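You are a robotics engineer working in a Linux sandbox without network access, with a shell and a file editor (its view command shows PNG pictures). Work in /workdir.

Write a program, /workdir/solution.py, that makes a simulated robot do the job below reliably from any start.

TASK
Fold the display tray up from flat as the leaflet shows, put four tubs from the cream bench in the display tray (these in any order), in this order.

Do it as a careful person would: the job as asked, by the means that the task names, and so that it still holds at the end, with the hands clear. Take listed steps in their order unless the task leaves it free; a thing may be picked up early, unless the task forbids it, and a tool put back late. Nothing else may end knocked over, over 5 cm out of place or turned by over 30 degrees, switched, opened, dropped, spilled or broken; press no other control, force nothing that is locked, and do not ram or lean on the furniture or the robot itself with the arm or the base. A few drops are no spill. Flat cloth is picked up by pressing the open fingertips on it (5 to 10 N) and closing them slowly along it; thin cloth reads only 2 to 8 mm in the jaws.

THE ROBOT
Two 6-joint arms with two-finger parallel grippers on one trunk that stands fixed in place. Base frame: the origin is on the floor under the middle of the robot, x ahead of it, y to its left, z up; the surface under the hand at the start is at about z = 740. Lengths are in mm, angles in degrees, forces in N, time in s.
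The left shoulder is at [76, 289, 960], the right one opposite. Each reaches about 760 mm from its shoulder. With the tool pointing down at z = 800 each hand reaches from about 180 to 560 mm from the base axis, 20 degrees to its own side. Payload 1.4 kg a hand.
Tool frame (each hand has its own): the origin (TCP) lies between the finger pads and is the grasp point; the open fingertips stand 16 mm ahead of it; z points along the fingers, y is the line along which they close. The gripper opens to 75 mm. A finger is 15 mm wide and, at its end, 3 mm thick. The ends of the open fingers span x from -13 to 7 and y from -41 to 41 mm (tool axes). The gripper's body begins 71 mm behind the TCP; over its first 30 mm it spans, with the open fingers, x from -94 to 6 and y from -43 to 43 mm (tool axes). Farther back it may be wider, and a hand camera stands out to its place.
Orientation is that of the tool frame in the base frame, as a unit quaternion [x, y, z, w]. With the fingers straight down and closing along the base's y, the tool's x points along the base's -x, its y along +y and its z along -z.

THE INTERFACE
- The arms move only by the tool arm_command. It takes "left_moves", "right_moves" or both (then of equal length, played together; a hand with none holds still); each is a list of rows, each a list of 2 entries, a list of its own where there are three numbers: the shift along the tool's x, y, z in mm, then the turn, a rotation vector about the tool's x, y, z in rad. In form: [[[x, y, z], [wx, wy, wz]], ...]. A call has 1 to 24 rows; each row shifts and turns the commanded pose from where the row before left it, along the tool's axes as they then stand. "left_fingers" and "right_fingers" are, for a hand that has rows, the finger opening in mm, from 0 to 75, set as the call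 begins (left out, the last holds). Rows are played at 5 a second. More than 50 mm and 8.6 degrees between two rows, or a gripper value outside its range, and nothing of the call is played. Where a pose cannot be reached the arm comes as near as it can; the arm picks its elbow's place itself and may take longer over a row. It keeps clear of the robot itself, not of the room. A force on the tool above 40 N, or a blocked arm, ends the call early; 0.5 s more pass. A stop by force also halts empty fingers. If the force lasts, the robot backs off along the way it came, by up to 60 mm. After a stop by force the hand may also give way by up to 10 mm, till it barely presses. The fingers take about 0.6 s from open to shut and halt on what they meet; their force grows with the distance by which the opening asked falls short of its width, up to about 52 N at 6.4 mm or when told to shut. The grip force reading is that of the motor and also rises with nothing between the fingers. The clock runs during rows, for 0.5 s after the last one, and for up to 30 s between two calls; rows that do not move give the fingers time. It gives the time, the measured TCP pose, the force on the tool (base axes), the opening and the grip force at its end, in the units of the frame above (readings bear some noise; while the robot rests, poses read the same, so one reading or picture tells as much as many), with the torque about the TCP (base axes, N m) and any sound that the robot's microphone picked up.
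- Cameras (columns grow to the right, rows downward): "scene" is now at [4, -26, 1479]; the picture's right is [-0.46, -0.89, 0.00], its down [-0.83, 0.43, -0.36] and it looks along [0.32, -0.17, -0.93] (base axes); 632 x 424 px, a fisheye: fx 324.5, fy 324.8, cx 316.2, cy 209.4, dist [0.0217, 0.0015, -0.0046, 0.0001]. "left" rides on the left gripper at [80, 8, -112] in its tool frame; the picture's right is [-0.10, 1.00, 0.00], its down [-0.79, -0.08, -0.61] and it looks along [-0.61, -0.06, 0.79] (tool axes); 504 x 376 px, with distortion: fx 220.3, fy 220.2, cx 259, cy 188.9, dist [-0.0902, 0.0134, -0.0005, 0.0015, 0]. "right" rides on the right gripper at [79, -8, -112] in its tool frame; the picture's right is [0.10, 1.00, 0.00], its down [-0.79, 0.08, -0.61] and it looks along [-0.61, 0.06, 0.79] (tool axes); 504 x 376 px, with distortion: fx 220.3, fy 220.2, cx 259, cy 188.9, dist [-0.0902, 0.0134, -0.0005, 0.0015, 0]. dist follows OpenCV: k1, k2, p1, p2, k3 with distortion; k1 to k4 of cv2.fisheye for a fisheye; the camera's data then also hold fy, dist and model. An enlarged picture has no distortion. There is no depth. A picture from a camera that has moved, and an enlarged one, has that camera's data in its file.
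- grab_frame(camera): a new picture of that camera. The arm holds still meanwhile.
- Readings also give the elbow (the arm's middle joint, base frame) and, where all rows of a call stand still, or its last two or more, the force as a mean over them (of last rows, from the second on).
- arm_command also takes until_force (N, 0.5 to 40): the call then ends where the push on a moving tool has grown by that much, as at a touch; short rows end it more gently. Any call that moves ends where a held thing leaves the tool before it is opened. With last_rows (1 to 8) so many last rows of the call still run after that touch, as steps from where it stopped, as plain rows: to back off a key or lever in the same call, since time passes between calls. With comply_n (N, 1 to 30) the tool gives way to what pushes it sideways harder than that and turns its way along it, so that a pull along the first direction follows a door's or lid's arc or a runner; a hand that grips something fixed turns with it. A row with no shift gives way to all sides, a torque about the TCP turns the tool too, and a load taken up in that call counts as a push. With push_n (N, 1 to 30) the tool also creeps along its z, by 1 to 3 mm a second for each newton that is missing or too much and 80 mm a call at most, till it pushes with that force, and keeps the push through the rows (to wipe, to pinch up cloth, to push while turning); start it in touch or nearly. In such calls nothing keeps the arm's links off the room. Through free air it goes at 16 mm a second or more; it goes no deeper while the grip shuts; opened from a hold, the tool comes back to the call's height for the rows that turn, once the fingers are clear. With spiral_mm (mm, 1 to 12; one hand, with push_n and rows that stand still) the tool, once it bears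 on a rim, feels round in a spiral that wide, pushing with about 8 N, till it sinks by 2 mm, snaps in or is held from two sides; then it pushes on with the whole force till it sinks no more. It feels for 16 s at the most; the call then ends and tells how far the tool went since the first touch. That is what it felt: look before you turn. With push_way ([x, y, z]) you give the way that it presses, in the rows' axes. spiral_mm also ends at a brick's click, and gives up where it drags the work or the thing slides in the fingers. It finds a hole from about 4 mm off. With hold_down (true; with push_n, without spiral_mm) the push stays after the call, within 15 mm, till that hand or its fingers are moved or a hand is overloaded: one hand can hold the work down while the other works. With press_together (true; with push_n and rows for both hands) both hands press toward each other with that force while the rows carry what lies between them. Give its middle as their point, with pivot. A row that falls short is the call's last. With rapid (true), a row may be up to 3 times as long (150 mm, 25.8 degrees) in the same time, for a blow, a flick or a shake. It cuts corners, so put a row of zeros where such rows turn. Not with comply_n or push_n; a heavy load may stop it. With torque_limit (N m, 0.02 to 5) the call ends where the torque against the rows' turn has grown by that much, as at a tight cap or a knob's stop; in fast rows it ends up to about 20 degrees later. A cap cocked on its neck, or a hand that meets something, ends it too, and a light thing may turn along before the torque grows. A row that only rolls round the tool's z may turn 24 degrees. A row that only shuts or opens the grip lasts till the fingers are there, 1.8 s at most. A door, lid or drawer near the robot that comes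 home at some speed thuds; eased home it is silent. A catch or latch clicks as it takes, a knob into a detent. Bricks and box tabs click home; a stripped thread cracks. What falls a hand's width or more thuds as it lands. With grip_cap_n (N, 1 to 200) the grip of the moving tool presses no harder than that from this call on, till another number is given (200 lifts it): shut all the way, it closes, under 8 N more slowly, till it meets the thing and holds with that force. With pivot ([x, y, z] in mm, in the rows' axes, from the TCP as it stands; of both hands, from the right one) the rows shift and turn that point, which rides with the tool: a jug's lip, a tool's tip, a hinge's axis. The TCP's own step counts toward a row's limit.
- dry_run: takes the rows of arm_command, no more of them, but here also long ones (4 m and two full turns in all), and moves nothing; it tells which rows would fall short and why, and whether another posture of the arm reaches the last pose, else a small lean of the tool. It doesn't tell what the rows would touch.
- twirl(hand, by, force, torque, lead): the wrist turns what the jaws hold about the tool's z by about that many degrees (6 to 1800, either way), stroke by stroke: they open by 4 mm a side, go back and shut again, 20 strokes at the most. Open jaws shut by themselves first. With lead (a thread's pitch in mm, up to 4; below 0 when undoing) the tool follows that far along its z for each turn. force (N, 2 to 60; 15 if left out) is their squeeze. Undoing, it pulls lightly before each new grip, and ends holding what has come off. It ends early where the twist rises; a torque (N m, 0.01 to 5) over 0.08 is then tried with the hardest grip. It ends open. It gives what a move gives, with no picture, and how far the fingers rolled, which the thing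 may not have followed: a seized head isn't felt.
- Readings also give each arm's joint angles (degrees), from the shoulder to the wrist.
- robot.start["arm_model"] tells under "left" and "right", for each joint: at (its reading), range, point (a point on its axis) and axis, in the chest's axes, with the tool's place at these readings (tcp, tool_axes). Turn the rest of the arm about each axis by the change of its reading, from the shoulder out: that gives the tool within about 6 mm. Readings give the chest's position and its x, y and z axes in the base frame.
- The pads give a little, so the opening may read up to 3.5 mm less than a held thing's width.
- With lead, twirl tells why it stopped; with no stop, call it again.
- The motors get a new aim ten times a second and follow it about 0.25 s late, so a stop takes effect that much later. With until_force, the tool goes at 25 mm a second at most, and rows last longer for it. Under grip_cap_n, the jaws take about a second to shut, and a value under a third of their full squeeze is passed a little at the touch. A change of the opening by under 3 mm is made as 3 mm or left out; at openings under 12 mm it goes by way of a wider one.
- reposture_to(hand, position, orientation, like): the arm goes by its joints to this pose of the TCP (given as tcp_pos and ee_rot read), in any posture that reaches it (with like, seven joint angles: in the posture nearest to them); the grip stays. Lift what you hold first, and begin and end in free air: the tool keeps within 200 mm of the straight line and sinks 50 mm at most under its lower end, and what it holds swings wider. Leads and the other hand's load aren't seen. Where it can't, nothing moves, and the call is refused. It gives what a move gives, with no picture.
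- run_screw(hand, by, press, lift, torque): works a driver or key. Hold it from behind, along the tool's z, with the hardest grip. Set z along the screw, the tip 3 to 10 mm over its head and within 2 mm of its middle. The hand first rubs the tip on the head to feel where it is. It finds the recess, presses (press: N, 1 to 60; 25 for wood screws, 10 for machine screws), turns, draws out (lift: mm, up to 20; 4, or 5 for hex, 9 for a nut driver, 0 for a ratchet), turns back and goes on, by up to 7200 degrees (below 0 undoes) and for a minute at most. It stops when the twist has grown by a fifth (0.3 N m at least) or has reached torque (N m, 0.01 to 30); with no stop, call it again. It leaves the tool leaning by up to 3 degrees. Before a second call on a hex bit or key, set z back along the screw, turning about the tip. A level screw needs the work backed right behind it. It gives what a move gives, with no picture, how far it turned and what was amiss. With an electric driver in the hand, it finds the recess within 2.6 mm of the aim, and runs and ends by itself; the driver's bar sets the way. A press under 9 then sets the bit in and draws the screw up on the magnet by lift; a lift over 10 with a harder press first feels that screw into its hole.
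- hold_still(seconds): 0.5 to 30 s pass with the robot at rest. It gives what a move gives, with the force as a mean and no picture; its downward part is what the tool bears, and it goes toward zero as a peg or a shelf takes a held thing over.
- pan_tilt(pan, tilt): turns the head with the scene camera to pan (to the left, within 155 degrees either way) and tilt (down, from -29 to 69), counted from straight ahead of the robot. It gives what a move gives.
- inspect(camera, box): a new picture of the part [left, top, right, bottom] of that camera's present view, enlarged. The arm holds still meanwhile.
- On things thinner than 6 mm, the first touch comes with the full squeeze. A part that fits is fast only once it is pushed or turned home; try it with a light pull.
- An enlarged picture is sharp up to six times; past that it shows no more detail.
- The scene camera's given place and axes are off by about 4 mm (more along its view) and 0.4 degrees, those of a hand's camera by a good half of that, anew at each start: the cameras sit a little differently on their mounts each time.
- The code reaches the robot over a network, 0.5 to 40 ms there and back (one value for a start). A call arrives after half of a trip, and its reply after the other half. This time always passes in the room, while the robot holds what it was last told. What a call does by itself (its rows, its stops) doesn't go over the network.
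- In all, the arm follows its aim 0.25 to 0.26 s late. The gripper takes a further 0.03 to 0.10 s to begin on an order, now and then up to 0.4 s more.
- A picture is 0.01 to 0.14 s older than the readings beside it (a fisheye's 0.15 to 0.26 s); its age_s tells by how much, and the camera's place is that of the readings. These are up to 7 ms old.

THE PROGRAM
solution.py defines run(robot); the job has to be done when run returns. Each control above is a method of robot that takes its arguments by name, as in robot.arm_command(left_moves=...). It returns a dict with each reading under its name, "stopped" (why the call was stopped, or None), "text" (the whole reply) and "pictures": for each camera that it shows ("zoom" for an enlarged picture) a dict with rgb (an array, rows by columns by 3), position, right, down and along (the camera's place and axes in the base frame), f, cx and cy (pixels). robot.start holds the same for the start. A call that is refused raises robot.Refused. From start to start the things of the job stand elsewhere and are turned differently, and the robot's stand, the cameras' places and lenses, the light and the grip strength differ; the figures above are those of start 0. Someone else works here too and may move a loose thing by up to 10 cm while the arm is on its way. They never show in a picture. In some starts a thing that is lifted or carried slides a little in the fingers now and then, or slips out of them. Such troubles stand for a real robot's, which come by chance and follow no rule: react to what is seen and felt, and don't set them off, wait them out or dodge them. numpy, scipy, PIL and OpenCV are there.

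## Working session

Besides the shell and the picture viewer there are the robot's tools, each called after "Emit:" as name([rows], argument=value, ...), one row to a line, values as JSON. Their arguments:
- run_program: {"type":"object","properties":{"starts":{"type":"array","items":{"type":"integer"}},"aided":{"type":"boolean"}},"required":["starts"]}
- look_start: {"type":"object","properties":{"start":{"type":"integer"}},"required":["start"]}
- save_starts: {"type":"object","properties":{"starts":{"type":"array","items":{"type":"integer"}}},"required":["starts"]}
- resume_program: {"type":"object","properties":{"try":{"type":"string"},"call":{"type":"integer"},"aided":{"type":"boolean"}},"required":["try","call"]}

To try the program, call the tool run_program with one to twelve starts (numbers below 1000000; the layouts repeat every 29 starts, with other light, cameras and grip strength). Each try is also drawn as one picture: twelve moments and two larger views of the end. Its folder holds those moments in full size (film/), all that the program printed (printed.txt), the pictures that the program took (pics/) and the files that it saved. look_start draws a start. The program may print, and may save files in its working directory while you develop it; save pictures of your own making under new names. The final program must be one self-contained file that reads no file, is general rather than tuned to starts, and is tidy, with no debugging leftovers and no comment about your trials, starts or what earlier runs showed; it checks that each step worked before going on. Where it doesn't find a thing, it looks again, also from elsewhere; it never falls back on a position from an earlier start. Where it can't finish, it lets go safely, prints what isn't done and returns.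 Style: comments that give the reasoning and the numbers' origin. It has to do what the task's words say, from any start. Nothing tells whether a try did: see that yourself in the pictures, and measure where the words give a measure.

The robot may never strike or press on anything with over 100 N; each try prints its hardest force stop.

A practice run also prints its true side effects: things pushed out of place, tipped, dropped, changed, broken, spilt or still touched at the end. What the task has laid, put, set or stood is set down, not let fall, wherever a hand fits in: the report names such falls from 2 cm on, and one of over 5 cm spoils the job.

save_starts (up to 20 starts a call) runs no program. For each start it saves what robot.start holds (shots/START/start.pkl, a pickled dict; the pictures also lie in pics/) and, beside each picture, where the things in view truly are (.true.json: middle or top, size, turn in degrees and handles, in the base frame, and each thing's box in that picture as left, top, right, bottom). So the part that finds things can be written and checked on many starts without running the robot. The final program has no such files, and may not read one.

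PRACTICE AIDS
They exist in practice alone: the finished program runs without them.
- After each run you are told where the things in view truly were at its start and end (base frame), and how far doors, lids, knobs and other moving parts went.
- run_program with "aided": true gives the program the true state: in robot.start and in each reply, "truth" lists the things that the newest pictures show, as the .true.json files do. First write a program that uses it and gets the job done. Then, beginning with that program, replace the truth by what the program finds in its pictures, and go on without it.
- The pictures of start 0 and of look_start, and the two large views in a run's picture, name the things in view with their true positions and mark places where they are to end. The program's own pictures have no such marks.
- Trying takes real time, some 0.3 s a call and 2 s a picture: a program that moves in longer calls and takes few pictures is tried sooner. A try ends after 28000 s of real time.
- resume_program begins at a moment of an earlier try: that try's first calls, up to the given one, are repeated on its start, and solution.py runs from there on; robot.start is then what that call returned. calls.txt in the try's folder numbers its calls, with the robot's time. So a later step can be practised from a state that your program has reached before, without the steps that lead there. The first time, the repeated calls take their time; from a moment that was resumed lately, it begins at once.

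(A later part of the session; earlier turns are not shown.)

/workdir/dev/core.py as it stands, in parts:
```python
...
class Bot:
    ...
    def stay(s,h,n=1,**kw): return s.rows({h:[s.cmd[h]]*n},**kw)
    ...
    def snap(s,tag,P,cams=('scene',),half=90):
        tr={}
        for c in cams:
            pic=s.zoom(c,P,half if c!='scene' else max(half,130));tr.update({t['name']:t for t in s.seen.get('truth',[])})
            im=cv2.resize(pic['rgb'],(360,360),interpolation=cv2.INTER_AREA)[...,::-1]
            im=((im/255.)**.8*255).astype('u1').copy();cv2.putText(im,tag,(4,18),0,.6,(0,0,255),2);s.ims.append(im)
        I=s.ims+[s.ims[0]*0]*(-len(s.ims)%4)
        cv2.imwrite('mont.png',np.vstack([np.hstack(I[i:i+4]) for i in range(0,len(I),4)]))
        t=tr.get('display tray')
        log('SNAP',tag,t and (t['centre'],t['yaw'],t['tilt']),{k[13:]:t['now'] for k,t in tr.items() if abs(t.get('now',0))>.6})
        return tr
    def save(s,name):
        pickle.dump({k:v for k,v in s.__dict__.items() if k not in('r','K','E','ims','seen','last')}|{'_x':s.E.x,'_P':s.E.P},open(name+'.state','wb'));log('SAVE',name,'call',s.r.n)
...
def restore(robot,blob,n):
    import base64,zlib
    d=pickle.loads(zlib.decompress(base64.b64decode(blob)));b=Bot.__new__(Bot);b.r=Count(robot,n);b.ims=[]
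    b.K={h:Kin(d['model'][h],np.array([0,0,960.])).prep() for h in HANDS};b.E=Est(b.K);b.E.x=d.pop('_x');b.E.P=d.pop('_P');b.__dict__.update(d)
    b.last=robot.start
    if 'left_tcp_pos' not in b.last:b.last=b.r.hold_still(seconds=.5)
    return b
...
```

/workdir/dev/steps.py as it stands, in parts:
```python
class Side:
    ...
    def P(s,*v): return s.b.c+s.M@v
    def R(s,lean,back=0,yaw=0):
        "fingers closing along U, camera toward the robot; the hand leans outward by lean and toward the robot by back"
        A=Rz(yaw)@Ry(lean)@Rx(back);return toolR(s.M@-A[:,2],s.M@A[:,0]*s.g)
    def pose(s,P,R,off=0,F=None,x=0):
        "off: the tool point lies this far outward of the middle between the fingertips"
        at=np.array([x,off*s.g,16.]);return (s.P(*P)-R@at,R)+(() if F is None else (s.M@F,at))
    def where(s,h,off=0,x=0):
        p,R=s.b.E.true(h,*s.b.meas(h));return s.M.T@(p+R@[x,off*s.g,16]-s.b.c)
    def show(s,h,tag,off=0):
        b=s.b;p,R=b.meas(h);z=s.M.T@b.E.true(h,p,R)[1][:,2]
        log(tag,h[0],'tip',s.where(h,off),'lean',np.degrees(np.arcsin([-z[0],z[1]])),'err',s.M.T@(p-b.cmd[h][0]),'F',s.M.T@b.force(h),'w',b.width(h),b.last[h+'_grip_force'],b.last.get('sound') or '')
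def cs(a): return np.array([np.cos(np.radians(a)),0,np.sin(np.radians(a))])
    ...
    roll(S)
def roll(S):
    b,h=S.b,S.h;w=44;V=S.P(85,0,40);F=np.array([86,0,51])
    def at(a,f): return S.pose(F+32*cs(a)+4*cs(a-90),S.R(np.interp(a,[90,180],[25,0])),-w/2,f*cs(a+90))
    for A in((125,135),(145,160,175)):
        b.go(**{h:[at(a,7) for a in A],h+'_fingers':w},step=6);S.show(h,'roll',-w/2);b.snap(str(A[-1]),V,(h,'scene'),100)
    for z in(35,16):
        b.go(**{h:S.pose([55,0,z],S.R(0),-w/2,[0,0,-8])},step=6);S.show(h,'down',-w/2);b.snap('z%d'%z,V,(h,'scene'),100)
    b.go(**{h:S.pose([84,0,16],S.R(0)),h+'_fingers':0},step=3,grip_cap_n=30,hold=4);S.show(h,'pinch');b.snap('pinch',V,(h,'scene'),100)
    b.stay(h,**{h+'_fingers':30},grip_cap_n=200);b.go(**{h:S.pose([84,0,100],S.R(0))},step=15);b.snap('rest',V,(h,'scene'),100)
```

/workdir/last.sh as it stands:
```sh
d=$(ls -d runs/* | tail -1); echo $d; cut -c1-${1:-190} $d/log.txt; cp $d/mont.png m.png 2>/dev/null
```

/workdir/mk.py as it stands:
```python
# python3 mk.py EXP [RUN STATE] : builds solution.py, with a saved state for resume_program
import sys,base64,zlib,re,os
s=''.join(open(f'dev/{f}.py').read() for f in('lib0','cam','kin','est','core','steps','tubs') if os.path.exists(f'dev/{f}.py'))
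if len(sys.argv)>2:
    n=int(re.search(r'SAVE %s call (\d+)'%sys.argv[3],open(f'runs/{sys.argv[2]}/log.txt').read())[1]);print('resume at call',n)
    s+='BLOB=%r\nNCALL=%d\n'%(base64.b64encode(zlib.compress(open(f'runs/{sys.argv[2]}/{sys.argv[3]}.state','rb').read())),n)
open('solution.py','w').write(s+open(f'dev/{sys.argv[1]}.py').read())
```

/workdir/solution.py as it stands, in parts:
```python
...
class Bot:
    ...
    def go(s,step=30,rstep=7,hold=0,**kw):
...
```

```bash
cd /workdir && sh last.sh 300
```

```text
runs/040_start3
hold r tip [-14.1  -6.8  -0.9] lean [-25.1  -1.2] err [22.6  0.1 24.9] F [-2.6  0.9 27.8] w 0.0 0.0 
down l tip [136.9  -3.1   2.6] lean [ 4.2 -0.3] err [ 3.7 -3.2  5.5] F [ 2.9 -4.1  5.9] w 59.6 0.1 
push l tip [124.   -4.7   3.6] lean [ 5.5 -0.4] err [33.9 -6.9 -1.1] F [13.4 -0.7  2.8] w 60.7 5.4 
up l tip [63.5 -1.8 45.3] lean [12.1 -0. ] err [ 1.7 -3.   4.1] F [ 4.3 -6.9  0.7] w 59.6 0.0 
SNAP up ([445.0, -1.0, 741.0], 179.0, 0) {'back wall': 84.6, 'front wall': 13.6, 'left back ear': 88.0, 'right back ear': 85.4, 'right front ear': 1.1}
over 149.5 l tip [42.9 -5.  25.3] lean [31.9 -0.4] err [-9.6 -2.2 25.4] F [ 6.4  1.  22.5] w 0.0 0.7 
over 160.8 l tip [39.6 -4.2 17.1] lean [32. -0.] err [-17.3  -0.9  26.2] F [ 1.7  3.5 18.3] w 0.0 0.0 
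SNAP over ([445.0, -1.0, 741.0], 179.0, 0) {'front wall': 161.0, 'back wall': 84.6, 'left back ear': 88.0, 'right back ear': 85.4, 'right front ear': -77.6, 'left front ear': -77.6}
SNAP rest ([445.0, -1.0, 741.0], 179.0, 0) {'back wall': 84.6, 'front wall': 83.6, 'left back ear': 88.0, 'right back ear': 85.4, 'right front ear': -36.7, 'left front ear': -36.7}
ear l tip [55.6 56.6 17.2] lean [ 6.9 19.4] err [ 1.2 -1.8  4.4] F [-2.9  5.7 -1.5] w 0.0 0.0 
SNAP ear ([445.0, -1.0, 741.0], 179.0, 0) {'left front ear': 161.9, 'front wall': 82.8, 'back wall': 84.6, 'left back ear': 88.0, 'right back ear': 85.4}
ear l tip [ 51.3 -74.2  20.7] lean [8.2 0.7] err [-1.9 -2.1  6.5] F [ 1.  -3.8  4.4] w 0.0 0.0 
SNAP ear ([445.0, -1.0, 741.0], 179.0, 0) {'right front ear': 151.0, 'back wall': 84.5, 'front wall': 91.6, 'left back ear': 88.0, 'right back ear': 85.3, 'left front ear': 82.8}
SNAP nudge ([445.0, -1.0, 741.0], 179.0, 0) {'front wall': 91.6, 'back wall': 84.5, 'left back ear': 87.9, 'right back ear': 85.3, 'left front ear': 82.8, 'right front ear': 76.8}
SNAP rest ([445.0, -1.0, 741.0], 179.0, 0) {'back wall': 84.5, 'left back ear': 87.9, 'right back ear': 85.3, 'front wall': 84.4, 'left front ear': 82.8, 'right front ear': 76.7}
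SAVE sides call 157
swivel 5 30
grip r tip [ 86.3 -47.4  24.2] lean [ 4.9 30.2] err [-0.1  0.5 -0.7] F [-1.1  0.7 -0.4] w 2.4 21.5 
SNAP turned ([435.0, -3.0, 742.0], -91.0, 0) {'right back ear': 85.3, 'back wall': 84.5, 'right front ear': 76.7, 'left back ear': 87.9, 'front wall': 84.3, 'left front ear': 82.7}
guess [432.8   0.7 740. ] 88.09754977146204
SNAP B ([434.0, -4.0, 741.0], -91.0, 0) {'right front ear': 76.7, 'left front ear': 82.7}
(211, 224)
[435.8  -4.5 740. ] [89.  85.3 87.6 86.6 84.7 84.  84.   0.   0.   0.   0.   0.   0. ]
SAVE poseB call 167
hold l tip [-13.6  -7.3   2.2] lean [-24.4  -0.6] err [22.2 -3.7 28.1] F [-1.  -0.6 26.3] w 0.0 0.0 
SAVE held call 170
down r tip [192.8  -2.8   1. ] lean [ 5.  -0.3] err [ 0.6 -2.7  3.4] F [ 1.2 -1.3  9.4] w 60.1 0.0 
push r tip [184.2  -3.    1.5] lean [ 5.7 -0.7] err [25.4 -4.3 -0.1] F [ 9.3 -2.6  8.1] w 60.9 4.1 
up r tip [141.1  -2.8  81.8] lean [ 4.9 -0.5] err [15.8 -3.7 -1.9] F [ 6.9 -4.5  3.6] w 60.5 1.7 
SNAP up ([434.0, -4.0, 741.0], -91.0, 0) {'right inner wall': 11.8, 'right wall top': 13.0, 'right outer wall': 44.1, 'front wall': 81.3, 'left front ear': 82.7, 'left back ear': 87.9, 'right front ear': 78.6, 'right back ear': 85.3, 'back wall': 84.6}
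90 r tip [90.9 -3.1 87. ] lean [25.8 -0.5] err [ 4.7 -3.  -0.7] F [ 3.1 -5.4  0.5] w 0.0 39.8 
SNAP 90 ([434.0, -4.0, 741.0], -91.0, 0) {'right inner wall': 6.1, 'right wall top': 7.1, 'right outer wall': 84.2, 'front wall': 77.6, 'right front ear': 88.2, 'left front ear': 82.7, 'left back ear': 87.9, 'right back ear': 88.8, 'back wall': 83.8}
SAVE upright call 183
roll r tip [55.8 -3.4 79. ] lean [15.4 -0.8] err [-1.  -3.4  3. ] F [ 2.9 -4.3  3.8] w 44.2 0.1 
SNAP 135 ([434.0, -4.0, 741.0], -91.0, 0) {'right inner wall': 13.3, 'right wall top': 38.2, 'right outer wall': 91.9, 'right front ear': 97.3, 'right back ear': 106.8, 'front wall': 77.5, 'left front ear': 82.7, 'left back ear': 87.9, 'back wall': 83.5}
roll r tip [51.1 -2.3 54.4] lean [ 2.6 -0.6] err [-5.1 -2.1  2.2] F [ 2.1 -5.2  3.7] w 44.2 1.0 
SNAP 175 ([434.0, -4.0, 741.0], -91.0, 0) {'right inner wall': 12.7, 'right wall top': 81.3, 'right outer wall': 87.2, 'right front ear': 92.5, 'right back ear': 90.6, 'front wall': 83.8, 'left front ear': 82.7, 'left back ear': 87.9, 'back wall': 84.2}
down r tip [56.  -3.  30.5] lean [-0.1 -0.4] err [-3.3 -2.5  2.6] F [0.  0.  6.2] w 44.2 0.1 
SNAP z35 ([434.0, -4.0, 741.0], -91.0, 0) {'right wall top': 98.0, 'right inner wall': 34.9, 'right outer wall': 88.0, 'right front ear': 89.5, 'right back ear': 89.5, 'front wall': 86.0, 'left front ear': 82.7, 'left back ear': 87.9, 'back wall': 86.0}
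down r tip [55.  -0.5  9.7] lean [0.  0.3] err [-4.4  0.   0.7] F [-0.5 -0.4  2.9] w 44.2 0.6 
SNAP z16 ([434.0, -4.0, 741.0], -91.0, 0) {'right inner wall': 46.4, 'right outer wall': 88.3, 'right wall top': 97.7, 'right back ear': 89.5, 'right front ear': 89.5, 'front wall': 86.0, 'left front ear': 82.7, 'left back ear': 87.9, 'back wall': 86.0}
!! stopped in row 2 (left hand): the force on the tool passed its limit at 40 N (the readings are from after the stop); the commanded pose is now the measured one []
```

View /workdir/m.png

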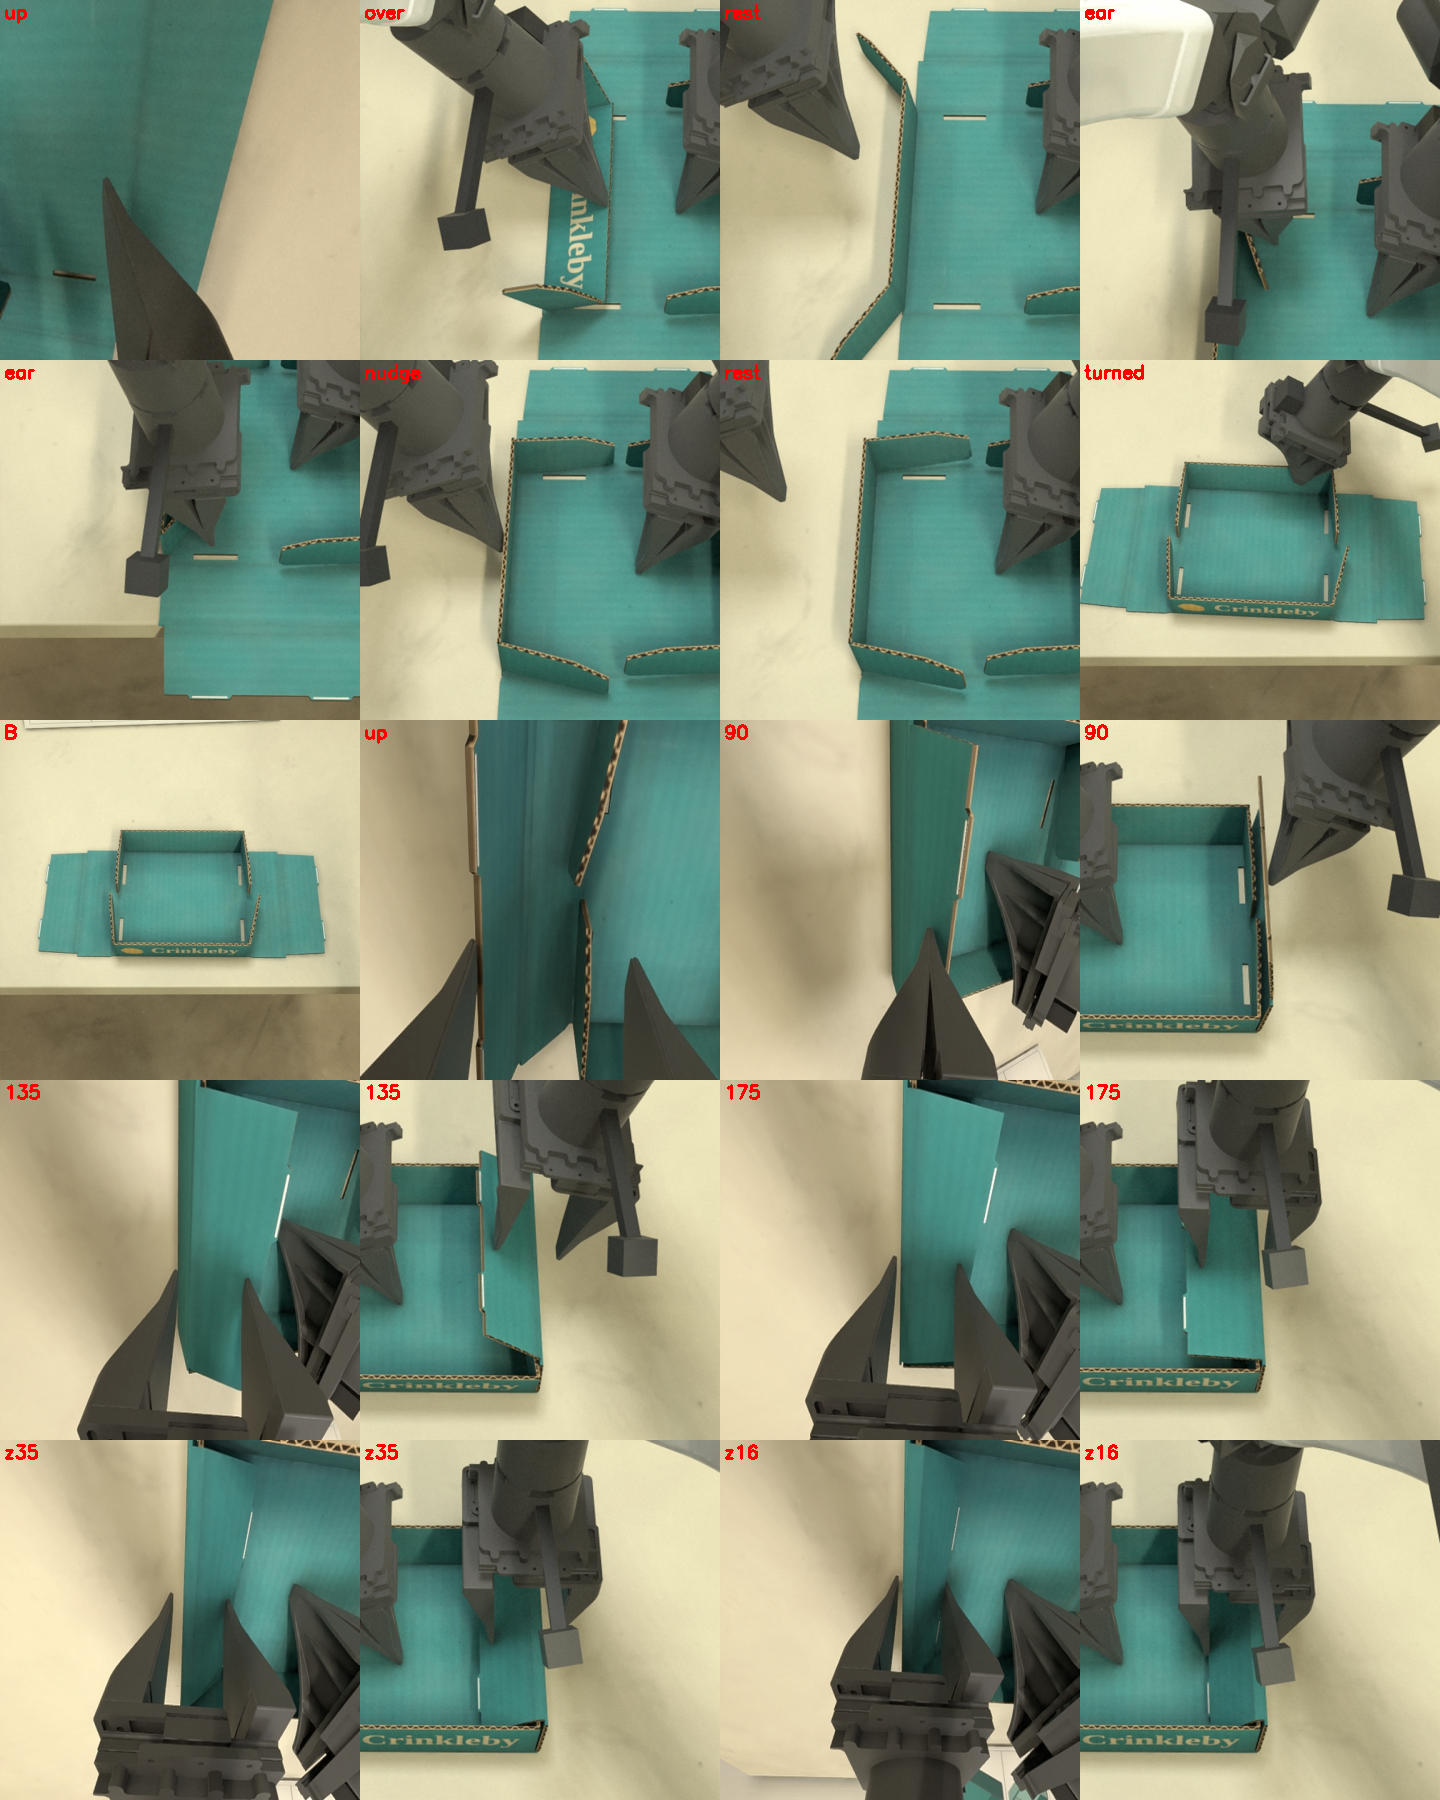

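```bash
cd /workdir
python3 - <<'EOF'
s=open('dev/steps.py').read()
a=s.index('def roll(')
s=s[:a]+'''def roll(S):
    b,h=S.b,S.h;w=44;V=S.P(85,0,40);F=np.array([86,0,51])
    def at(a,f): return S.pose(F+32*cs(a)+4*cs(a-90),S.R(np.interp(a,[90,180],[25,0])),-w/2,f*cs(a+90))
    b.go(**{h:[at(a,7) for a in(125,135,145,160,175)]+[S.pose([57,0,35],S.R(0),-w/2,[0,0,-6]),S.pose([62,0,16],S.R(0),-w/2,[2,0,-2])],h+'_fingers':w},step=6);S.show(h,'down',-w/2)
    b.go(**{S.o:S.pose([-10,0,8],S.R(-25))},step=8);b.go(**{S.o:S.pose([-30,0,100],S.R(-25))});b.snap('free',V,('scene',),100);b.save('free'+h)
    pinch(S)
def pinch(S):
    b,h=S.b,S.h;V=S.P(85,0,40)
    for cap in(15,30,200):
        b.stay(h,6,**{h+'_fingers':0},grip_cap_n=cap);S.show(h,'pinch');b.show(h);b.snap('pinch',V,(h,'scene'),100)
    b.stay(h,**{h+'_fingers':30},grip_cap_n=200);b.go(**{h:S.pose([84,0,100],S.R(0))},step=15);b.snap('rest',V,(h,'scene'),100)
'''
open('dev/steps.py','w').write(s)
EOF
cat > dev/e17.py <<'EOF'
def run(robot):
    b=restore(robot,BLOB,NCALL)
    S=Side(b,'right');roll(S);b.save('end1')
EOF
python3 mk.py e17 040_start3 upright
```

```text
resume at call 183
```

Emit:
resume_program(try="040_start3", call=183, aided=true)

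```text
start 3: the program ran to its end; ended at 313 s after 17 calls; force stops 0; side effects: tub tray right side is still touched; tub tray right inner is still touched; picture: runs/041_start3/film.png
truly, at the start (base frame, mm): display tray middle [435.0, -38.0, 741.0], turned 167.0 degrees; tub middle [502.0, 242.0, 780.0], turned -120.0 degrees; display tray inside top [434.0, -42.0, 743.0], turned 167.0 degrees; tub middle [570.0, -294.0, 780.0], turned -97.0 degrees; tub middle [582.0, 367.0, 780.0], turned -109.0 degrees; tub middle [374.0, -246.0, 780.0], turned -115.0 degrees; display tray back wall middle [411.0, -141.0, 741.0], turned to 0.0 degrees (shut 90.0, open 0.0); display tray right back ear middle [293.0, -112.0, 741.0], turned to -0.0 degrees (shut 90.0, open 0.0); display tray right outer wall middle [325.0, -12.0, 741.0], turned to 0.0 degrees (shut 90.0, open 0.0); display tray right wall top middle [299.0, -6.0, 741.0], turned to 0.0 degrees (shut 90.0, open 0.0); display tray left back ear middle [529.0, -168.0, 741.0], turned to 0.0 degrees (shut 90.0, open 0.0); display tray right inner wall middle [273.0, 0.0, 741.0], turned to 0.0 degrees (shut 90.0, open 0.0); display tray left outer wall middle [544.0, -64.0, 741.0], turned to 0.0 degrees (shut 90.0, open 0.0); display tray left wall top middle [571.0, -70.0, 741.0], turned to 0.0 degrees (shut 90.0, open 0.0); display tray front wall middle [459.0, 65.0, 741.0], turned to 0.0 degrees (shut 90.0, open 0.0); display tray left inner wall middle [597.0, -77.0, 741.0], turned to 0.0 degrees (shut 90.0, open 0.0)
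truly, at the end (base frame, mm): display tray middle [437.0, -17.0, 822.0], turned -90.0 degrees; tub middle [403.0, -435.0, 780.0], turned -147.0 degrees; display tray inside top [441.0, -17.0, 823.0], turned -90.0 degrees; tub middle [496.0, -434.0, 780.0], turned -115.0 degrees; display tray right inner wall middle [436.0, -87.0, 857.0], turned to 84.5 degrees (shut 90.0, open 0.0); display tray right outer wall middle [436.0, -104.0, 852.0], turned to 87.0 degrees (shut 90.0, open 0.0); display tray right wall top middle [436.0, -101.0, 877.0], turned to 68.2 degrees (shut 90.0, open 0.0); display tray right front ear middle [389.0, -100.0, 853.0], turned to 89.3 degrees (shut 90.0, open 0.0); display tray right back ear middle [483.0, -100.0, 853.0], turned to 89.3 degrees (shut 90.0, open 0.0); display tray left front ear middle [390.0, 76.0, 841.0], turned to 81.1 degrees (shut 90.0, open 0.0); display tray left back ear middle [484.0, 72.0, 841.0], turned to 86.2 degrees (shut 90.0, open 0.0); display tray left outer wall middle [438.0, 96.0, 814.0], turned to 0.8 degrees (shut 90.0, open 0.0); display tray front wall middle [353.0, -14.0, 846.0], turned to 85.5 degrees (shut 90.0, open 0.0); display tray left wall top middle [438.0, 123.0, 813.0], turned to 0.3 degrees (shut 90.0, open 0.0); display tray back wall middle [520.0, -16.0, 846.0], turned to 85.4 degrees (shut 90.0, open 0.0); display tray left inner wall middle [438.0, 150.0, 812.0], turned to 0.2 degrees (shut 90.0, open 0.0)
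truly, parts that move: display tray back wall turns from 90 (shut) to 0 (open) degrees: 0 at the start, 0 to 86.1 on the way, 85.4 at the end; display tray right back ear turns from 90 (shut) to 0 (open) degrees: -0 at the start, -0 to 90 on the way, 89.3 at the end; display tray right outer wall turns from 90 (shut) to 0 (open) degrees: 0 at the start, 0 to 90 on the way, 87 at the end; display tray right wall top turns from 90 (shut) to 0 (open) degrees: 0 at the start, 0 to 98.5 on the way, 68.2 at the end; display tray left back ear turns from 90 (shut) to 0 (open) degrees: 0 at the start, 0 to 88 on the way, 86.2 at the end; display tray right inner wall turns from 90 (shut) to 0 (open) degrees: 0 at the start, 0 to 110.3 on the way, 84.5 at the end; display tray left outer wall turns from 90 (shut) to 0 (open) degrees: 0 at the start, 0 to 1.8 on the way, 0.8 at the end; display tray left wall top turns from 90 (shut) to 0 (open) degrees: 0 at the start, 0 to 0.3 on the way, 0.3 at the end
```

```bash
cd /workdir && sh last.sh 300
```

```text
runs/041_start3
down r tip [63.6 -2.1 15.1] lean [ 0.2 -0.3] err [-5.6 -1.1  1.3] F [-1.4 -3.9  4.6] w 44.2 0.6 
SNAP free ([433.0, -24.0, 742.0], -90.0, 0) {'right inner wall': 52.8, 'right outer wall': 84.9, 'right wall top': 79.6, 'right front ear': 89.1, 'right back ear': 89.1, 'left back ear': 87.1, 'left front ear': 82.0, 'front wall': 85.9, 'back wall': 85.8, 'left outer wall': 1.1}
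SAVE freeright call 187
pinch r tip [93.6 -1.  10.8] lean [-1.5 -0. ] err [ 1.9 -0.2 -2.9] F [ 2.1 -5.1  0.4] w 43.1 10.8 
 r tip [-93.6   1.   10.8] err [-1.9  0.2 -2.9] F [-2.1  5.1  0.4] w 43.1  
SNAP pinch ([433.0, -25.0, 742.0], -90.0, 0) {'right inner wall': 57.2, 'right outer wall': 84.6, 'right wall top': 76.2, 'right front ear': 89.0, 'right back ear': 89.0, 'left back ear': 87.1, 'left front ear': 82.0, 'front wall': 85.8, 'back wall': 85.8, 'left outer wall': 0.9}
pinch r tip [93.   0.4 11.6] lean [-1.5  0.1] err [ 1.3  1.1 -2.1] F [ 0.2 -1.   1.4] w 30.4 26.9 
 r tip [-93.   -0.4  11.6] err [-1.3 -1.1 -2.1] F [-0.2  1.   1.4] w 30.4  
SNAP pinch ([435.0, -19.0, 744.0], -90.0, 2) {'right outer wall': 88.0, 'right inner wall': 103.5, 'right wall top': 55.2, 'right front ear': 89.4, 'right back ear': 89.4, 'left front ear': 81.5, 'left back ear': 86.6, 'front wall': 85.7, 'back wall': 85.6, 'left outer wall': 1.4}
pinch r tip [94.3 -0.1 10.8] lean [-1.5 -0. ] err [ 2.6  0.6 -2.9] F [ 0.7 -1.7  0.9] w 8.6 35.4 
 r tip [-94.3   0.1  10.8] err [-2.6 -0.6 -2.9] F [-0.7  1.7  0.9] w 8.6  
SNAP pinch ([434.0, -12.0, 744.0], -90.0, 1) {'right outer wall': 90.0, 'right inner wall': 110.3, 'right wall top': 69.8, 'right front ear': 89.7, 'right back ear': 89.7, 'left back ear': 86.3, 'left front ear': 81.2, 'front wall': 85.6, 'back wall': 85.5, 'left outer wall': 1.3}
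SNAP rest ([437.0, -17.0, 822.0], -90.0, 4) {'right inner wall': 84.5, 'right outer wall': 87.0, 'right wall top': 68.2, 'right front ear': 89.3, 'right back ear': 89.3, 'left front ear': 81.1, 'left back ear': 86.2, 'left outer wall': 0.8, 'front wall': 85.5}
SAVE end1 call 200
```

View /workdir/m.png

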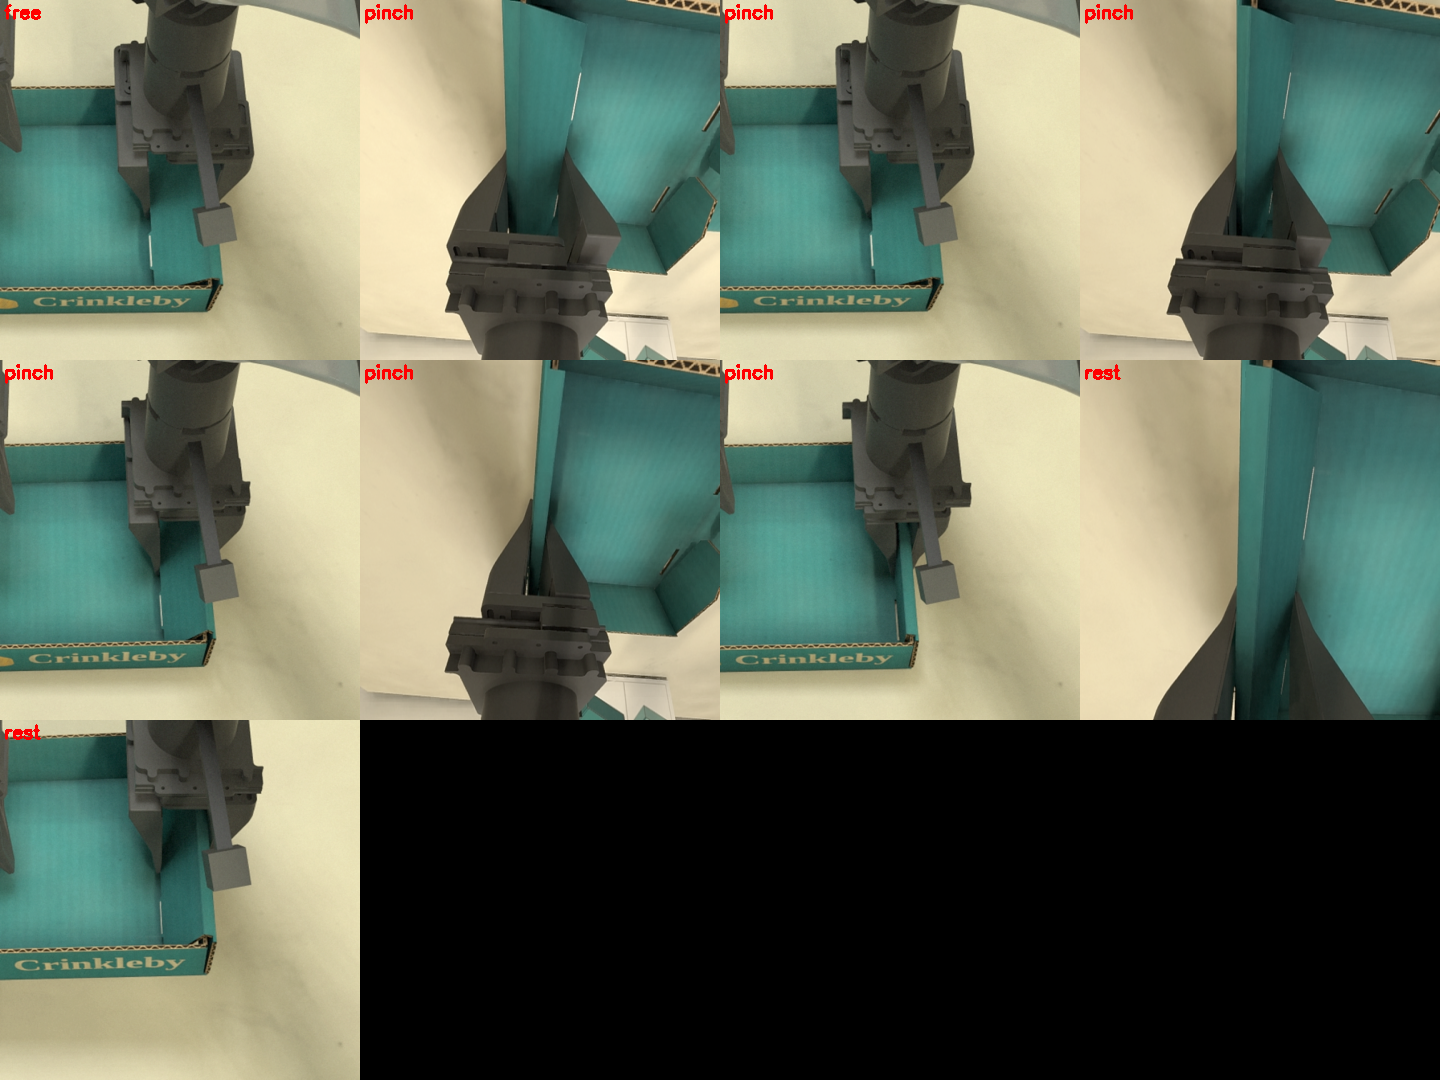

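```bash
cd /workdir && python3 - <<'EOF'
s=open('dev/steps.py').read()
a=s.index('def pinch(')
s=s[:a]+'''def pinch(S):
    b,h=S.b,S.h;V=S.P(85,0,40);U=S.where(h)[0]
    b.go(**{h:S.pose([U,0,18],S.R(0))},step=5)
    b.stay(h,6,**{h+'_fingers':0},grip_cap_n=200);S.show(h,'pinch');b.show(h);b.snap('pinch',V,('scene',),100);z=S.where(h)[2]
    for cap in(30,20,12,7):
        b.go(**{h:S.pose([U,0,z-5],S.R(0),0,[0,0,-12])},step=5,grip_cap_n=cap,hold=2);S.show(h,'cap%d'%cap);b.show(h);b.snap('cap%d'%cap,V,('scene',),100)
    b.go(**{h:S.pose([U,0,z-3],S.R(0))},step=5)
    b.stay(h,**{h+'_fingers':60},grip_cap_n=200);b.snap('open',V,(h,'scene'),100);b.go(**{h:S.pose([84,0,100],S.R(0))},step=15);b.snap('rest',V,(h,'scene'),100)
'''
open('dev/steps.py','w').write(s)
EOF
cat > dev/e17.py <<'EOF'
def run(robot):
    b=restore(robot,BLOB,NCALL)
    S=Side(b,'right');pinch(S);b.save('end1')
EOF
python3 mk.py e17 041_start3 freeright
```

```text
resume at call 187
```

Emit:
resume_program(try="041_start3", call=187, aided=true)

```text
start 3: the program ran to its end; ended at 317 s after 18 calls; force stops 0; side effects: none; picture: runs/042_start3/film.png
truly, at the start (base frame, mm): display tray middle [435.0, -38.0, 741.0], turned 167.0 degrees; tub middle [502.0, 242.0, 780.0], turned -120.0 degrees; display tray inside top [434.0, -42.0, 743.0], turned 167.0 degrees; tub middle [570.0, -294.0, 780.0], turned -97.0 degrees; tub middle [582.0, 367.0, 780.0], turned -109.0 degrees; tub middle [374.0, -246.0, 780.0], turned -115.0 degrees; display tray back wall middle [411.0, -141.0, 741.0], turned to 0.0 degrees (shut 90.0, open 0.0); display tray right back ear middle [293.0, -112.0, 741.0], turned to -0.0 degrees (shut 90.0, open 0.0); display tray right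 outer wall middle [325.0, -12.0, 741.0], turned to 0.0 degrees (shut 90.0, open 0.0); display tray right wall top middle [299.0, -6.0, 741.0], turned to 0.0 degrees (shut 90.0, open 0.0); display tray left back ear middle [529.0, -168.0, 741.0], turned to 0.0 degrees (shut 90.0, open 0.0); display tray right inner wall middle [273.0, 0.0, 741.0], turned to 0.0 degrees (shut 90.0, open 0.0); display tray left outer wall middle [544.0, -64.0, 741.0], turned to 0.0 degrees (shut 90.0, open 0.0); display tray left wall top middle [571.0, -70.0, 741.0], turned to 0.0 degrees (shut 90.0, open 0.0); display tray front wall middle [459.0, 65.0, 741.0], turned to 0.0 degrees (shut 90.0, open 0.0); display tray left inner wall middle [597.0, -77.0, 741.0], turned to 0.0 degrees (shut 90.0, open 0.0)
truly, at the end (base frame, mm): display tray middle [435.0, -4.0, 741.0], turned -89.0 degrees; display tray inside top [439.0, -4.0, 743.0], turned -89.0 degrees; tub middle [496.0, -434.0, 780.0], turned -115.0 degrees; display tray right inner wall middle [436.0, -98.0, 790.0], turned to 66.9 degrees (shut 90.0, open 0.0); display tray right wall top middle [437.0, -122.0, 782.0], turned to 50.2 degrees (shut 90.0, open 0.0); display tray right outer wall middle [437.0, -107.0, 760.0], turned to 51.1 degrees (shut 90.0, open 0.0); display tray right front ear middle [389.0, -94.0, 768.0], turned to 83.0 degrees (shut 90.0, open 0.0); display tray right back ear middle [484.0, -91.0, 768.0], turned to 85.1 degrees (shut 90.0, open 0.0); display tray left front ear middle [386.0, 86.0, 768.0], turned to 81.2 degrees (shut 90.0, open 0.0); display tray left back ear middle [481.0, 84.0, 768.0], turned to 86.3 degrees (shut 90.0, open 0.0); display tray front wall middle [351.0, -5.0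, 766.0], turned to 84.0 degrees (shut 90.0, open 0.0); display tray back wall middle [519.0, -3.0, 766.0], turned to 84.4 degrees (shut 90.0, open 0.0); display tray left outer wall middle [434.0, 109.0, 742.0], turned to 0.4 degrees (shut 90.0, open 0.0); display tray left wall top middle [433.0, 136.0, 742.0], turned to 0.3 degrees (shut 90.0, open 0.0); display tray left inner wall middle [433.0, 163.0, 742.0], turned to 0.1 degrees (shut 90.0, open 0.0); leaflet middle [862.0, 47.0, 873.0], turned -87.0 degrees
truly, parts that move: display tray back wall turns from 90 (shut) to 0 (open) degrees: 0 at the start, 0 to 86.1 on the way, 84.4 at the end; display tray right back ear turns from 90 (shut) to 0 (open) degrees: -0 at the start, -0 to 90 on the way, 85.1 at the end; display tray right outer wall turns from 90 (shut) to 0 (open) degrees: 0 at the start, 0 to 90.5 on the way, 51.1 at the end; display tray right wall top turns from 90 (shut) to 0 (open) degrees: 0 at the start, 0 to 98.5 on the way, 50.2 at the end; display tray left back ear turns from 90 (shut) to 0 (open) degrees: 0 at the start, 0 to 87.9 on the way, 86.3 at the end; display tray right inner wall turns from 90 (shut) to 0 (open) degrees: 0 at the start, 0 to 125.9 on the way, 66.9 at the end; display tray left outer wall turns from 90 (shut) to 0 (open) degrees: 0 at the start, 0 to 1.4 on the way, 0.4 at the end; display tray left wall top turns from 90 (shut) to 0 (open) degrees: 0 at the start, 0 to 0.3 on the way, 0.3 at the end
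```

```bash
cd /workdir && sh last.sh 200
```

```text
runs/042_start3
pinch r tip [93.4 -0.3 16.2] lean [ 0.3 -0.1] err [ 1.2 -0.3 -1.8] F [-3.4  6.6 -0.6] w 29.3 48.1 
 r tip [-93.4   0.3  16.2] err [-1.2  0.3 -1.8] F [ 3.4 -6.6 -0.6] w 29.3  
SNAP pinch ([435.0, -23.0, 749.0], -90.0, 1) {'right outer wall': 88.1, 'right inner wall': 125.9, 'right wall top': 20.8, 'right front ear': 89.5, 'right back ear': 89.5, 'left front ear': 81.5, 'lef
cap30 r tip [96.3 -2.   4.8] lean [ 0.2 -0.5] err [ 0.8 -1.2  3.3] F [ 1.   4.  11.6] w 21.8 22.4 
 r tip [-96.3   2.    4.8] err [-0.8  1.2  3.3] F [-1.  -4.  11.6] w 21.8  
SNAP cap30 ([434.0, -23.0, 741.0], -90.0, 0) {'right inner wall': 98.7, 'right outer wall': 90.5, 'right wall top': 65.2, 'right front ear': 90.0, 'right back ear': 90.0, 'left front ear': 81.4, 'left
cap20 r tip [96.9 -2.1  4.8] lean [ 0.1 -0.3] err [ 1.3 -1.3  3.3] F [ 1.2  2.6 11.8] w 20.5 16.4 
 r tip [-96.9   2.1   4.8] err [-1.3  1.3  3.3] F [-1.2 -2.6 11.8] w 20.5  
SNAP cap20 ([434.0, -23.0, 741.0], -90.0, 0) {'right inner wall': 98.8, 'right outer wall': 90.5, 'right wall top': 66.6, 'right front ear': 90.0, 'right back ear': 90.0, 'left front ear': 81.4, 'left
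cap12 r tip [96.6 -2.1  4.8] lean [-0.  -0.6] err [ 1.  -1.3  3.3] F [ 3.8 -3.5 10.8] w 20.5 10.0 
 r tip [-96.6   2.1   4.8] err [-1.   1.3  3.3] F [-3.8  3.5 10.8] w 20.5  
SNAP cap12 ([434.0, -23.0, 741.0], -90.0, 0) {'right inner wall': 98.8, 'right outer wall': 90.5, 'right wall top': 66.6, 'right front ear': 90.0, 'right back ear': 90.0, 'left front ear': 81.4, 'left
cap7 r tip [96.6 -2.1  4.8] lean [-0.  -0.6] err [ 1.  -1.3  3.3] F [ 4.2 -3.  10.7] w 20.5 10.9 
 r tip [-96.6   2.1   4.8] err [-1.   1.3  3.3] F [-4.2  3.  10.7] w 20.5  
SNAP cap7 ([434.0, -23.0, 741.0], -90.0, 0) {'right inner wall': 98.8, 'right outer wall': 90.5, 'right wall top': 66.6, 'right front ear': 90.0, 'right back ear': 90.0, 'left front ear': 81.4, 'left 
SNAP open ([434.0, -13.0, 741.0], -90.0, 0) {'right outer wall': 54.3, 'right inner wall': 67.2, 'right wall top': 50.3, 'right front ear': 83.9, 'right back ear': 85.5, 'left back ear': 86.3, 'left f
SNAP rest ([435.0, -4.0, 741.0], -89.0, 0) {'right inner wall': 66.9, 'right wall top': 50.2, 'right outer wall': 51.1, 'right front ear': 83.0, 'right back ear': 85.1, 'left front ear': 81.2, 'left b
SAVE end1 call 205
```

```bash
cd /workdir && python3 - <<'EOF'
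s=open('dev/steps.py').read()
a=s.index('def roll(')
s=s[:a]+'''def roll(S):
    b,h=S.b,S.h;w=44;V=S.P(85,0,40);F=np.array([86,0,51]);R=S.R(0)
    def at(a,f): return S.pose(F+32*cs(a)+4*cs(a-90),S.R(np.interp(a,[90,180],[25,0])),-w/2,f*cs(a+90))
    b.go(**{h:[at(a,7) for a in(125,135,145,160,175)]+[S.pose([57,0,35],R,-w/2,[0,0,-6])],h+'_fingers':w},step=6);S.show(h,'down',-w/2)
    for w,U,z,f in((34,62,25,[3,0,-3]),(26,68,18,[4,0,-3])):
        b.go(**{h:S.pose([U,0,z],R,-w/2,f),h+'_fingers':w,S.o:S.pose([-10,0,4],S.R(-25),0,[0,0,-12])},step=6);S.show(h,'down',-w/2);b.snap('w%d'%w,V,('scene',),100)
    b.save('free'+h);pinch(S)
def pinch(S):
    b,h=S.b,S.h;V=S.P(85,0,40);R=S.R(0)
    b.go(**{h:S.pose([84.5,0,17],R),h+'_fingers':0},grip_cap_n=30,hold=6);S.show(h,'pinch');b.show(h);b.snap('pinch',V,('scene',),100);U,_,z=S.where(h)
    b.stay(h,3,grip_cap_n=11);S.show(h,'ease');b.show(h)
    for f in(10,22):
        b.go(**{h:S.pose([U,0,z-3],R,0,[0,0,-f])},step=5,hold=1);S.show(h,'f%d'%f);b.show(h);b.snap('f%d'%f,V,('scene',),100)
    b.go(**{h:S.pose(S.where(h),R)},step=5)
    b.stay(h,**{h+'_fingers':60},grip_cap_n=200);b.go(**{h:S.pose([84,0,100],R)},step=15);b.snap('rest',V,(h,'scene'),100)
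'''
open('dev/steps.py','w').write(s)
s=open('dev/core.py').read()
s=s.replace("{k[13:]:t['now'] for k,t in tr.items() if abs(t.get('now',0))>.6})","' '.join('%s=%.0f'%(''.join(w[0] for w in k[13:].split()),t['now']) for k,t in sorted(tr.items()) if abs(t.get('now',0))>1.6))")
open('dev/core.py','w').write(s)
EOF
cat > dev/e17.py <<'EOF'
def run(robot):
    b=restore(robot,BLOB,NCALL)
    S=Side(b,'right');roll(S);b.save('end1')
EOF
python3 mk.py e17 040_start3 upright
```

```text
resume at call 183
```

Emit:
resume_program(try="040_start3", call=183, aided=true)

```text
start 3: the program ran to its end; ended at 313 s after 17 calls; force stops 0; side effects: tub tray is still touched; picture: runs/043_start3/film.png
truly, at the start (base frame, mm): display tray middle [435.0, -38.0, 741.0], turned 167.0 degrees; tub middle [502.0, 242.0, 780.0], turned -120.0 degrees; display tray inside top [434.0, -42.0, 743.0], turned 167.0 degrees; tub middle [570.0, -294.0, 780.0], turned -97.0 degrees; tub middle [582.0, 367.0, 780.0], turned -109.0 degrees; tub middle [374.0, -246.0, 780.0], turned -115.0 degrees; display tray back wall middle [411.0, -141.0, 741.0], turned to 0.0 degrees (shut 90.0, open 0.0); display tray right back ear middle [293.0, -112.0, 741.0], turned to -0.0 degrees (shut 90.0, open 0.0); display tray right outer wall middle [325.0, -12.0, 741.0], turned to 0.0 degrees (shut 90.0, open 0.0); display tray right wall top middle [299.0, -6.0, 741.0], turned to 0.0 degrees (shut 90.0, open 0.0); display tray left back ear middle [529.0, -168.0, 741.0], turned to 0.0 degrees (shut 90.0, open 0.0); display tray right inner wall middle [273.0, 0.0, 741.0], turned to 0.0 degrees (shut 90.0, open 0.0); display tray left outer wall middle [544.0,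 -64.0, 741.0], turned to 0.0 degrees (shut 90.0, open 0.0); display tray left wall top middle [571.0, -70.0, 741.0], turned to 0.0 degrees (shut 90.0, open 0.0); display tray front wall middle [459.0, 65.0, 741.0], turned to 0.0 degrees (shut 90.0, open 0.0); display tray left inner wall middle [597.0, -77.0, 741.0], turned to 0.0 degrees (shut 90.0, open 0.0)
truly, at the end (base frame, mm): display tray middle [434.0, -5.0, 741.0], turned -90.0 degrees; display tray inside top [438.0, -5.0, 743.0], turned -90.0 degrees; tub middle [392.0, 433.0, 780.0], turned -79.0 degrees; tub middle [496.0, -434.0, 780.0], turned -115.0 degrees; tub middle [485.0, 442.0, 780.0], turned -98.0 degrees; display tray right wall top middle [433.0, -90.0, 790.0], turned to 76.7 degrees (shut 90.0, open 0.0); display tray front wall middle [351.0, -4.0, 766.0], turned to 85.7 degrees (shut 90.0, open 0.0); display tray left front ear middle [388.0, 85.0, 767.0], turned to 82.5 degrees (shut 90.0, open 0.0); display tray right inner wall middle [433.0, -86.0, 767.0], turned to 102.2 degrees (shut 90.0, open 0.0); display tray left back ear middle [482.0, 81.0, 767.0], turned to 87.7 degrees (shut 90.0, open 0.0); display tray right outer wall middle [433.0, -93.0, 766.0], turned to 89.5 degrees (shut 90.0, open 0.0); display tray back wall middle [517.0, -5.0, 766.0], turned to 85.6 degrees (shut 90.0, open 0.0); display tray left outer wall middle [435.0, 108.0, 742.0], turned to 0.2 degrees (shut 90.0, open 0.0); display tray right back ear middle [480.0, -90.0, 767.0], turned to 89.6 degrees (shut 90.0, open 0.0); display tray right front ear middle [387.0, -90.0, 767.0], turned to 89.6 degrees (shut 90.0, open 0.0); display tray left wall top middle [435.0, 135.0, 742.0], turned to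 -0.0 degrees (shut 90.0, open 0.0)
truly, parts that move: display tray back wall turns from 90 (shut) to 0 (open) degrees: 0 at the start, 0 to 86 on the way, 85.6 at the end; display tray right back ear turns from 90 (shut) to 0 (open) degrees: -0 at the start, -0 to 89.8 on the way, 89.6 at the end; display tray right outer wall turns from 90 (shut) to 0 (open) degrees: 0 at the start, 0 to 90.1 on the way, 89.5 at the end; display tray right wall top turns from 90 (shut) to 0 (open) degrees: 0 at the start, 0 to 98.1 on the way, 76.7 at the end; display tray left back ear turns from 90 (shut) to 0 (open) degrees: 0 at the start, 0 to 87.9 on the way, 87.7 at the end; display tray right inner wall turns from 90 (shut) to 0 (open) degrees: 0 at the start, 0 to 109 on the way, 102.2 at the end; display tray left outer wall turns from 90 (shut) to 0 (open) degrees: 0 at the start, 0 to 0.2 on the way, 0.2 at the end; display tray left wall top turns from 90 (shut) to 0 (open) degrees: 0 at the start, 0 to 0 on the way, -0 at the end
```

```bash
cd /workdir && sh last.sh 200
```

```text
runs/043_start3
down r tip [54.9 -2.2 32.9] lean [ 0.7 -0.2] err [-5.  -1.9  2.9] F [-1.6 -0.4  5.5] w 44.2 0.3 
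down r tip [66.4 -1.5 21.6] lean [-0.2 -0.4] err [-6.4 -0.2 -0. ] F [-3.2  1.2  4.7] w 35.2 1.7 
SNAP w34 ([434.0, -4.0, 741.0], -91.0, 0) bw=86 fw=86 lbe=88 lfe=83 rbe=90 rfe=90 riw=53 row=88 rwt=98
down r tip [70.6 -1.7 15. ] lean [ 0.2 -0.1] err [-11.1  -0.2   0.5] F [-1.7 -5.1  6.8] w 26.6 1.7 
SNAP w26 ([434.0, -5.0, 741.0], -90.0, 0) bw=86 fw=86 lbe=88 lfe=83 rbe=90 rfe=90 riw=61 row=89 rwt=98
SAVE freeright call 188
pinch r tip [83.2 -1.7 18.2] lean [ 1.3 -0.3] err [-0.9 -1.6  1.3] F [ 0.6  1.2 -1. ] w 12.5 22.2 
 r tip [-83.2   1.7  18.2] err [0.9 1.6 1.3] F [-0.6 -1.2 -1. ] w 12.5  
SNAP pinch ([434.0, -5.0, 741.0], -90.0, 0) bw=86 fw=86 lbe=88 lfe=83 rbe=90 rfe=90 riw=104 row=90 rwt=70
ease r tip [84.6 -2.1 17.8] lean [ 0.9 -0.3] err [ 0.3 -2.   0.9] F [ 0.4 -1.4 -1.5] w 10.1 10.8 
 r tip [-84.6   2.1  17.8] err [-0.3  2.   0.9] F [-0.4  1.4 -1.5] w 10.1  
f10 r tip [85.2 -3.1 13.4] lean [ 0.1 -0.7] err [-0.9 -2.3  6.4] F [ 0.6 -0.4 14.3] w 10.1 10.3 
 r tip [-85.2   3.1  13.4] err [0.9 2.3 6.4] F [-0.6  0.4 14.3] w 10.1  
SNAP f10 ([434.0, -5.0, 741.0], -90.0, 0) bw=86 fw=86 lbe=88 lfe=83 rbe=90 rfe=90 riw=109 row=90 rwt=70
f22 r tip [86.  -4.   4.1] lean [-0.2 -0.4] err [-3.8 -2.6  6.9] F [-0.7  1.  16.6] w 9.5 7.4 
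 r tip [-86.    4.    4.1] err [3.8 2.6 6.9] F [ 0.7 -1.  16.6] w 9.5  
SNAP f22 ([434.0, -5.0, 741.0], -90.0, 0) bw=86 fw=86 lbe=88 lfe=83 rbe=90 rfe=90 riw=105 row=90 rwt=76
SNAP rest ([434.0, -5.0, 741.0], -90.0, 0) bw=86 fw=86 lbe=88 lfe=82 rbe=90 rfe=90 riw=102 row=90 rwt=77
SAVE end1 call 200
```

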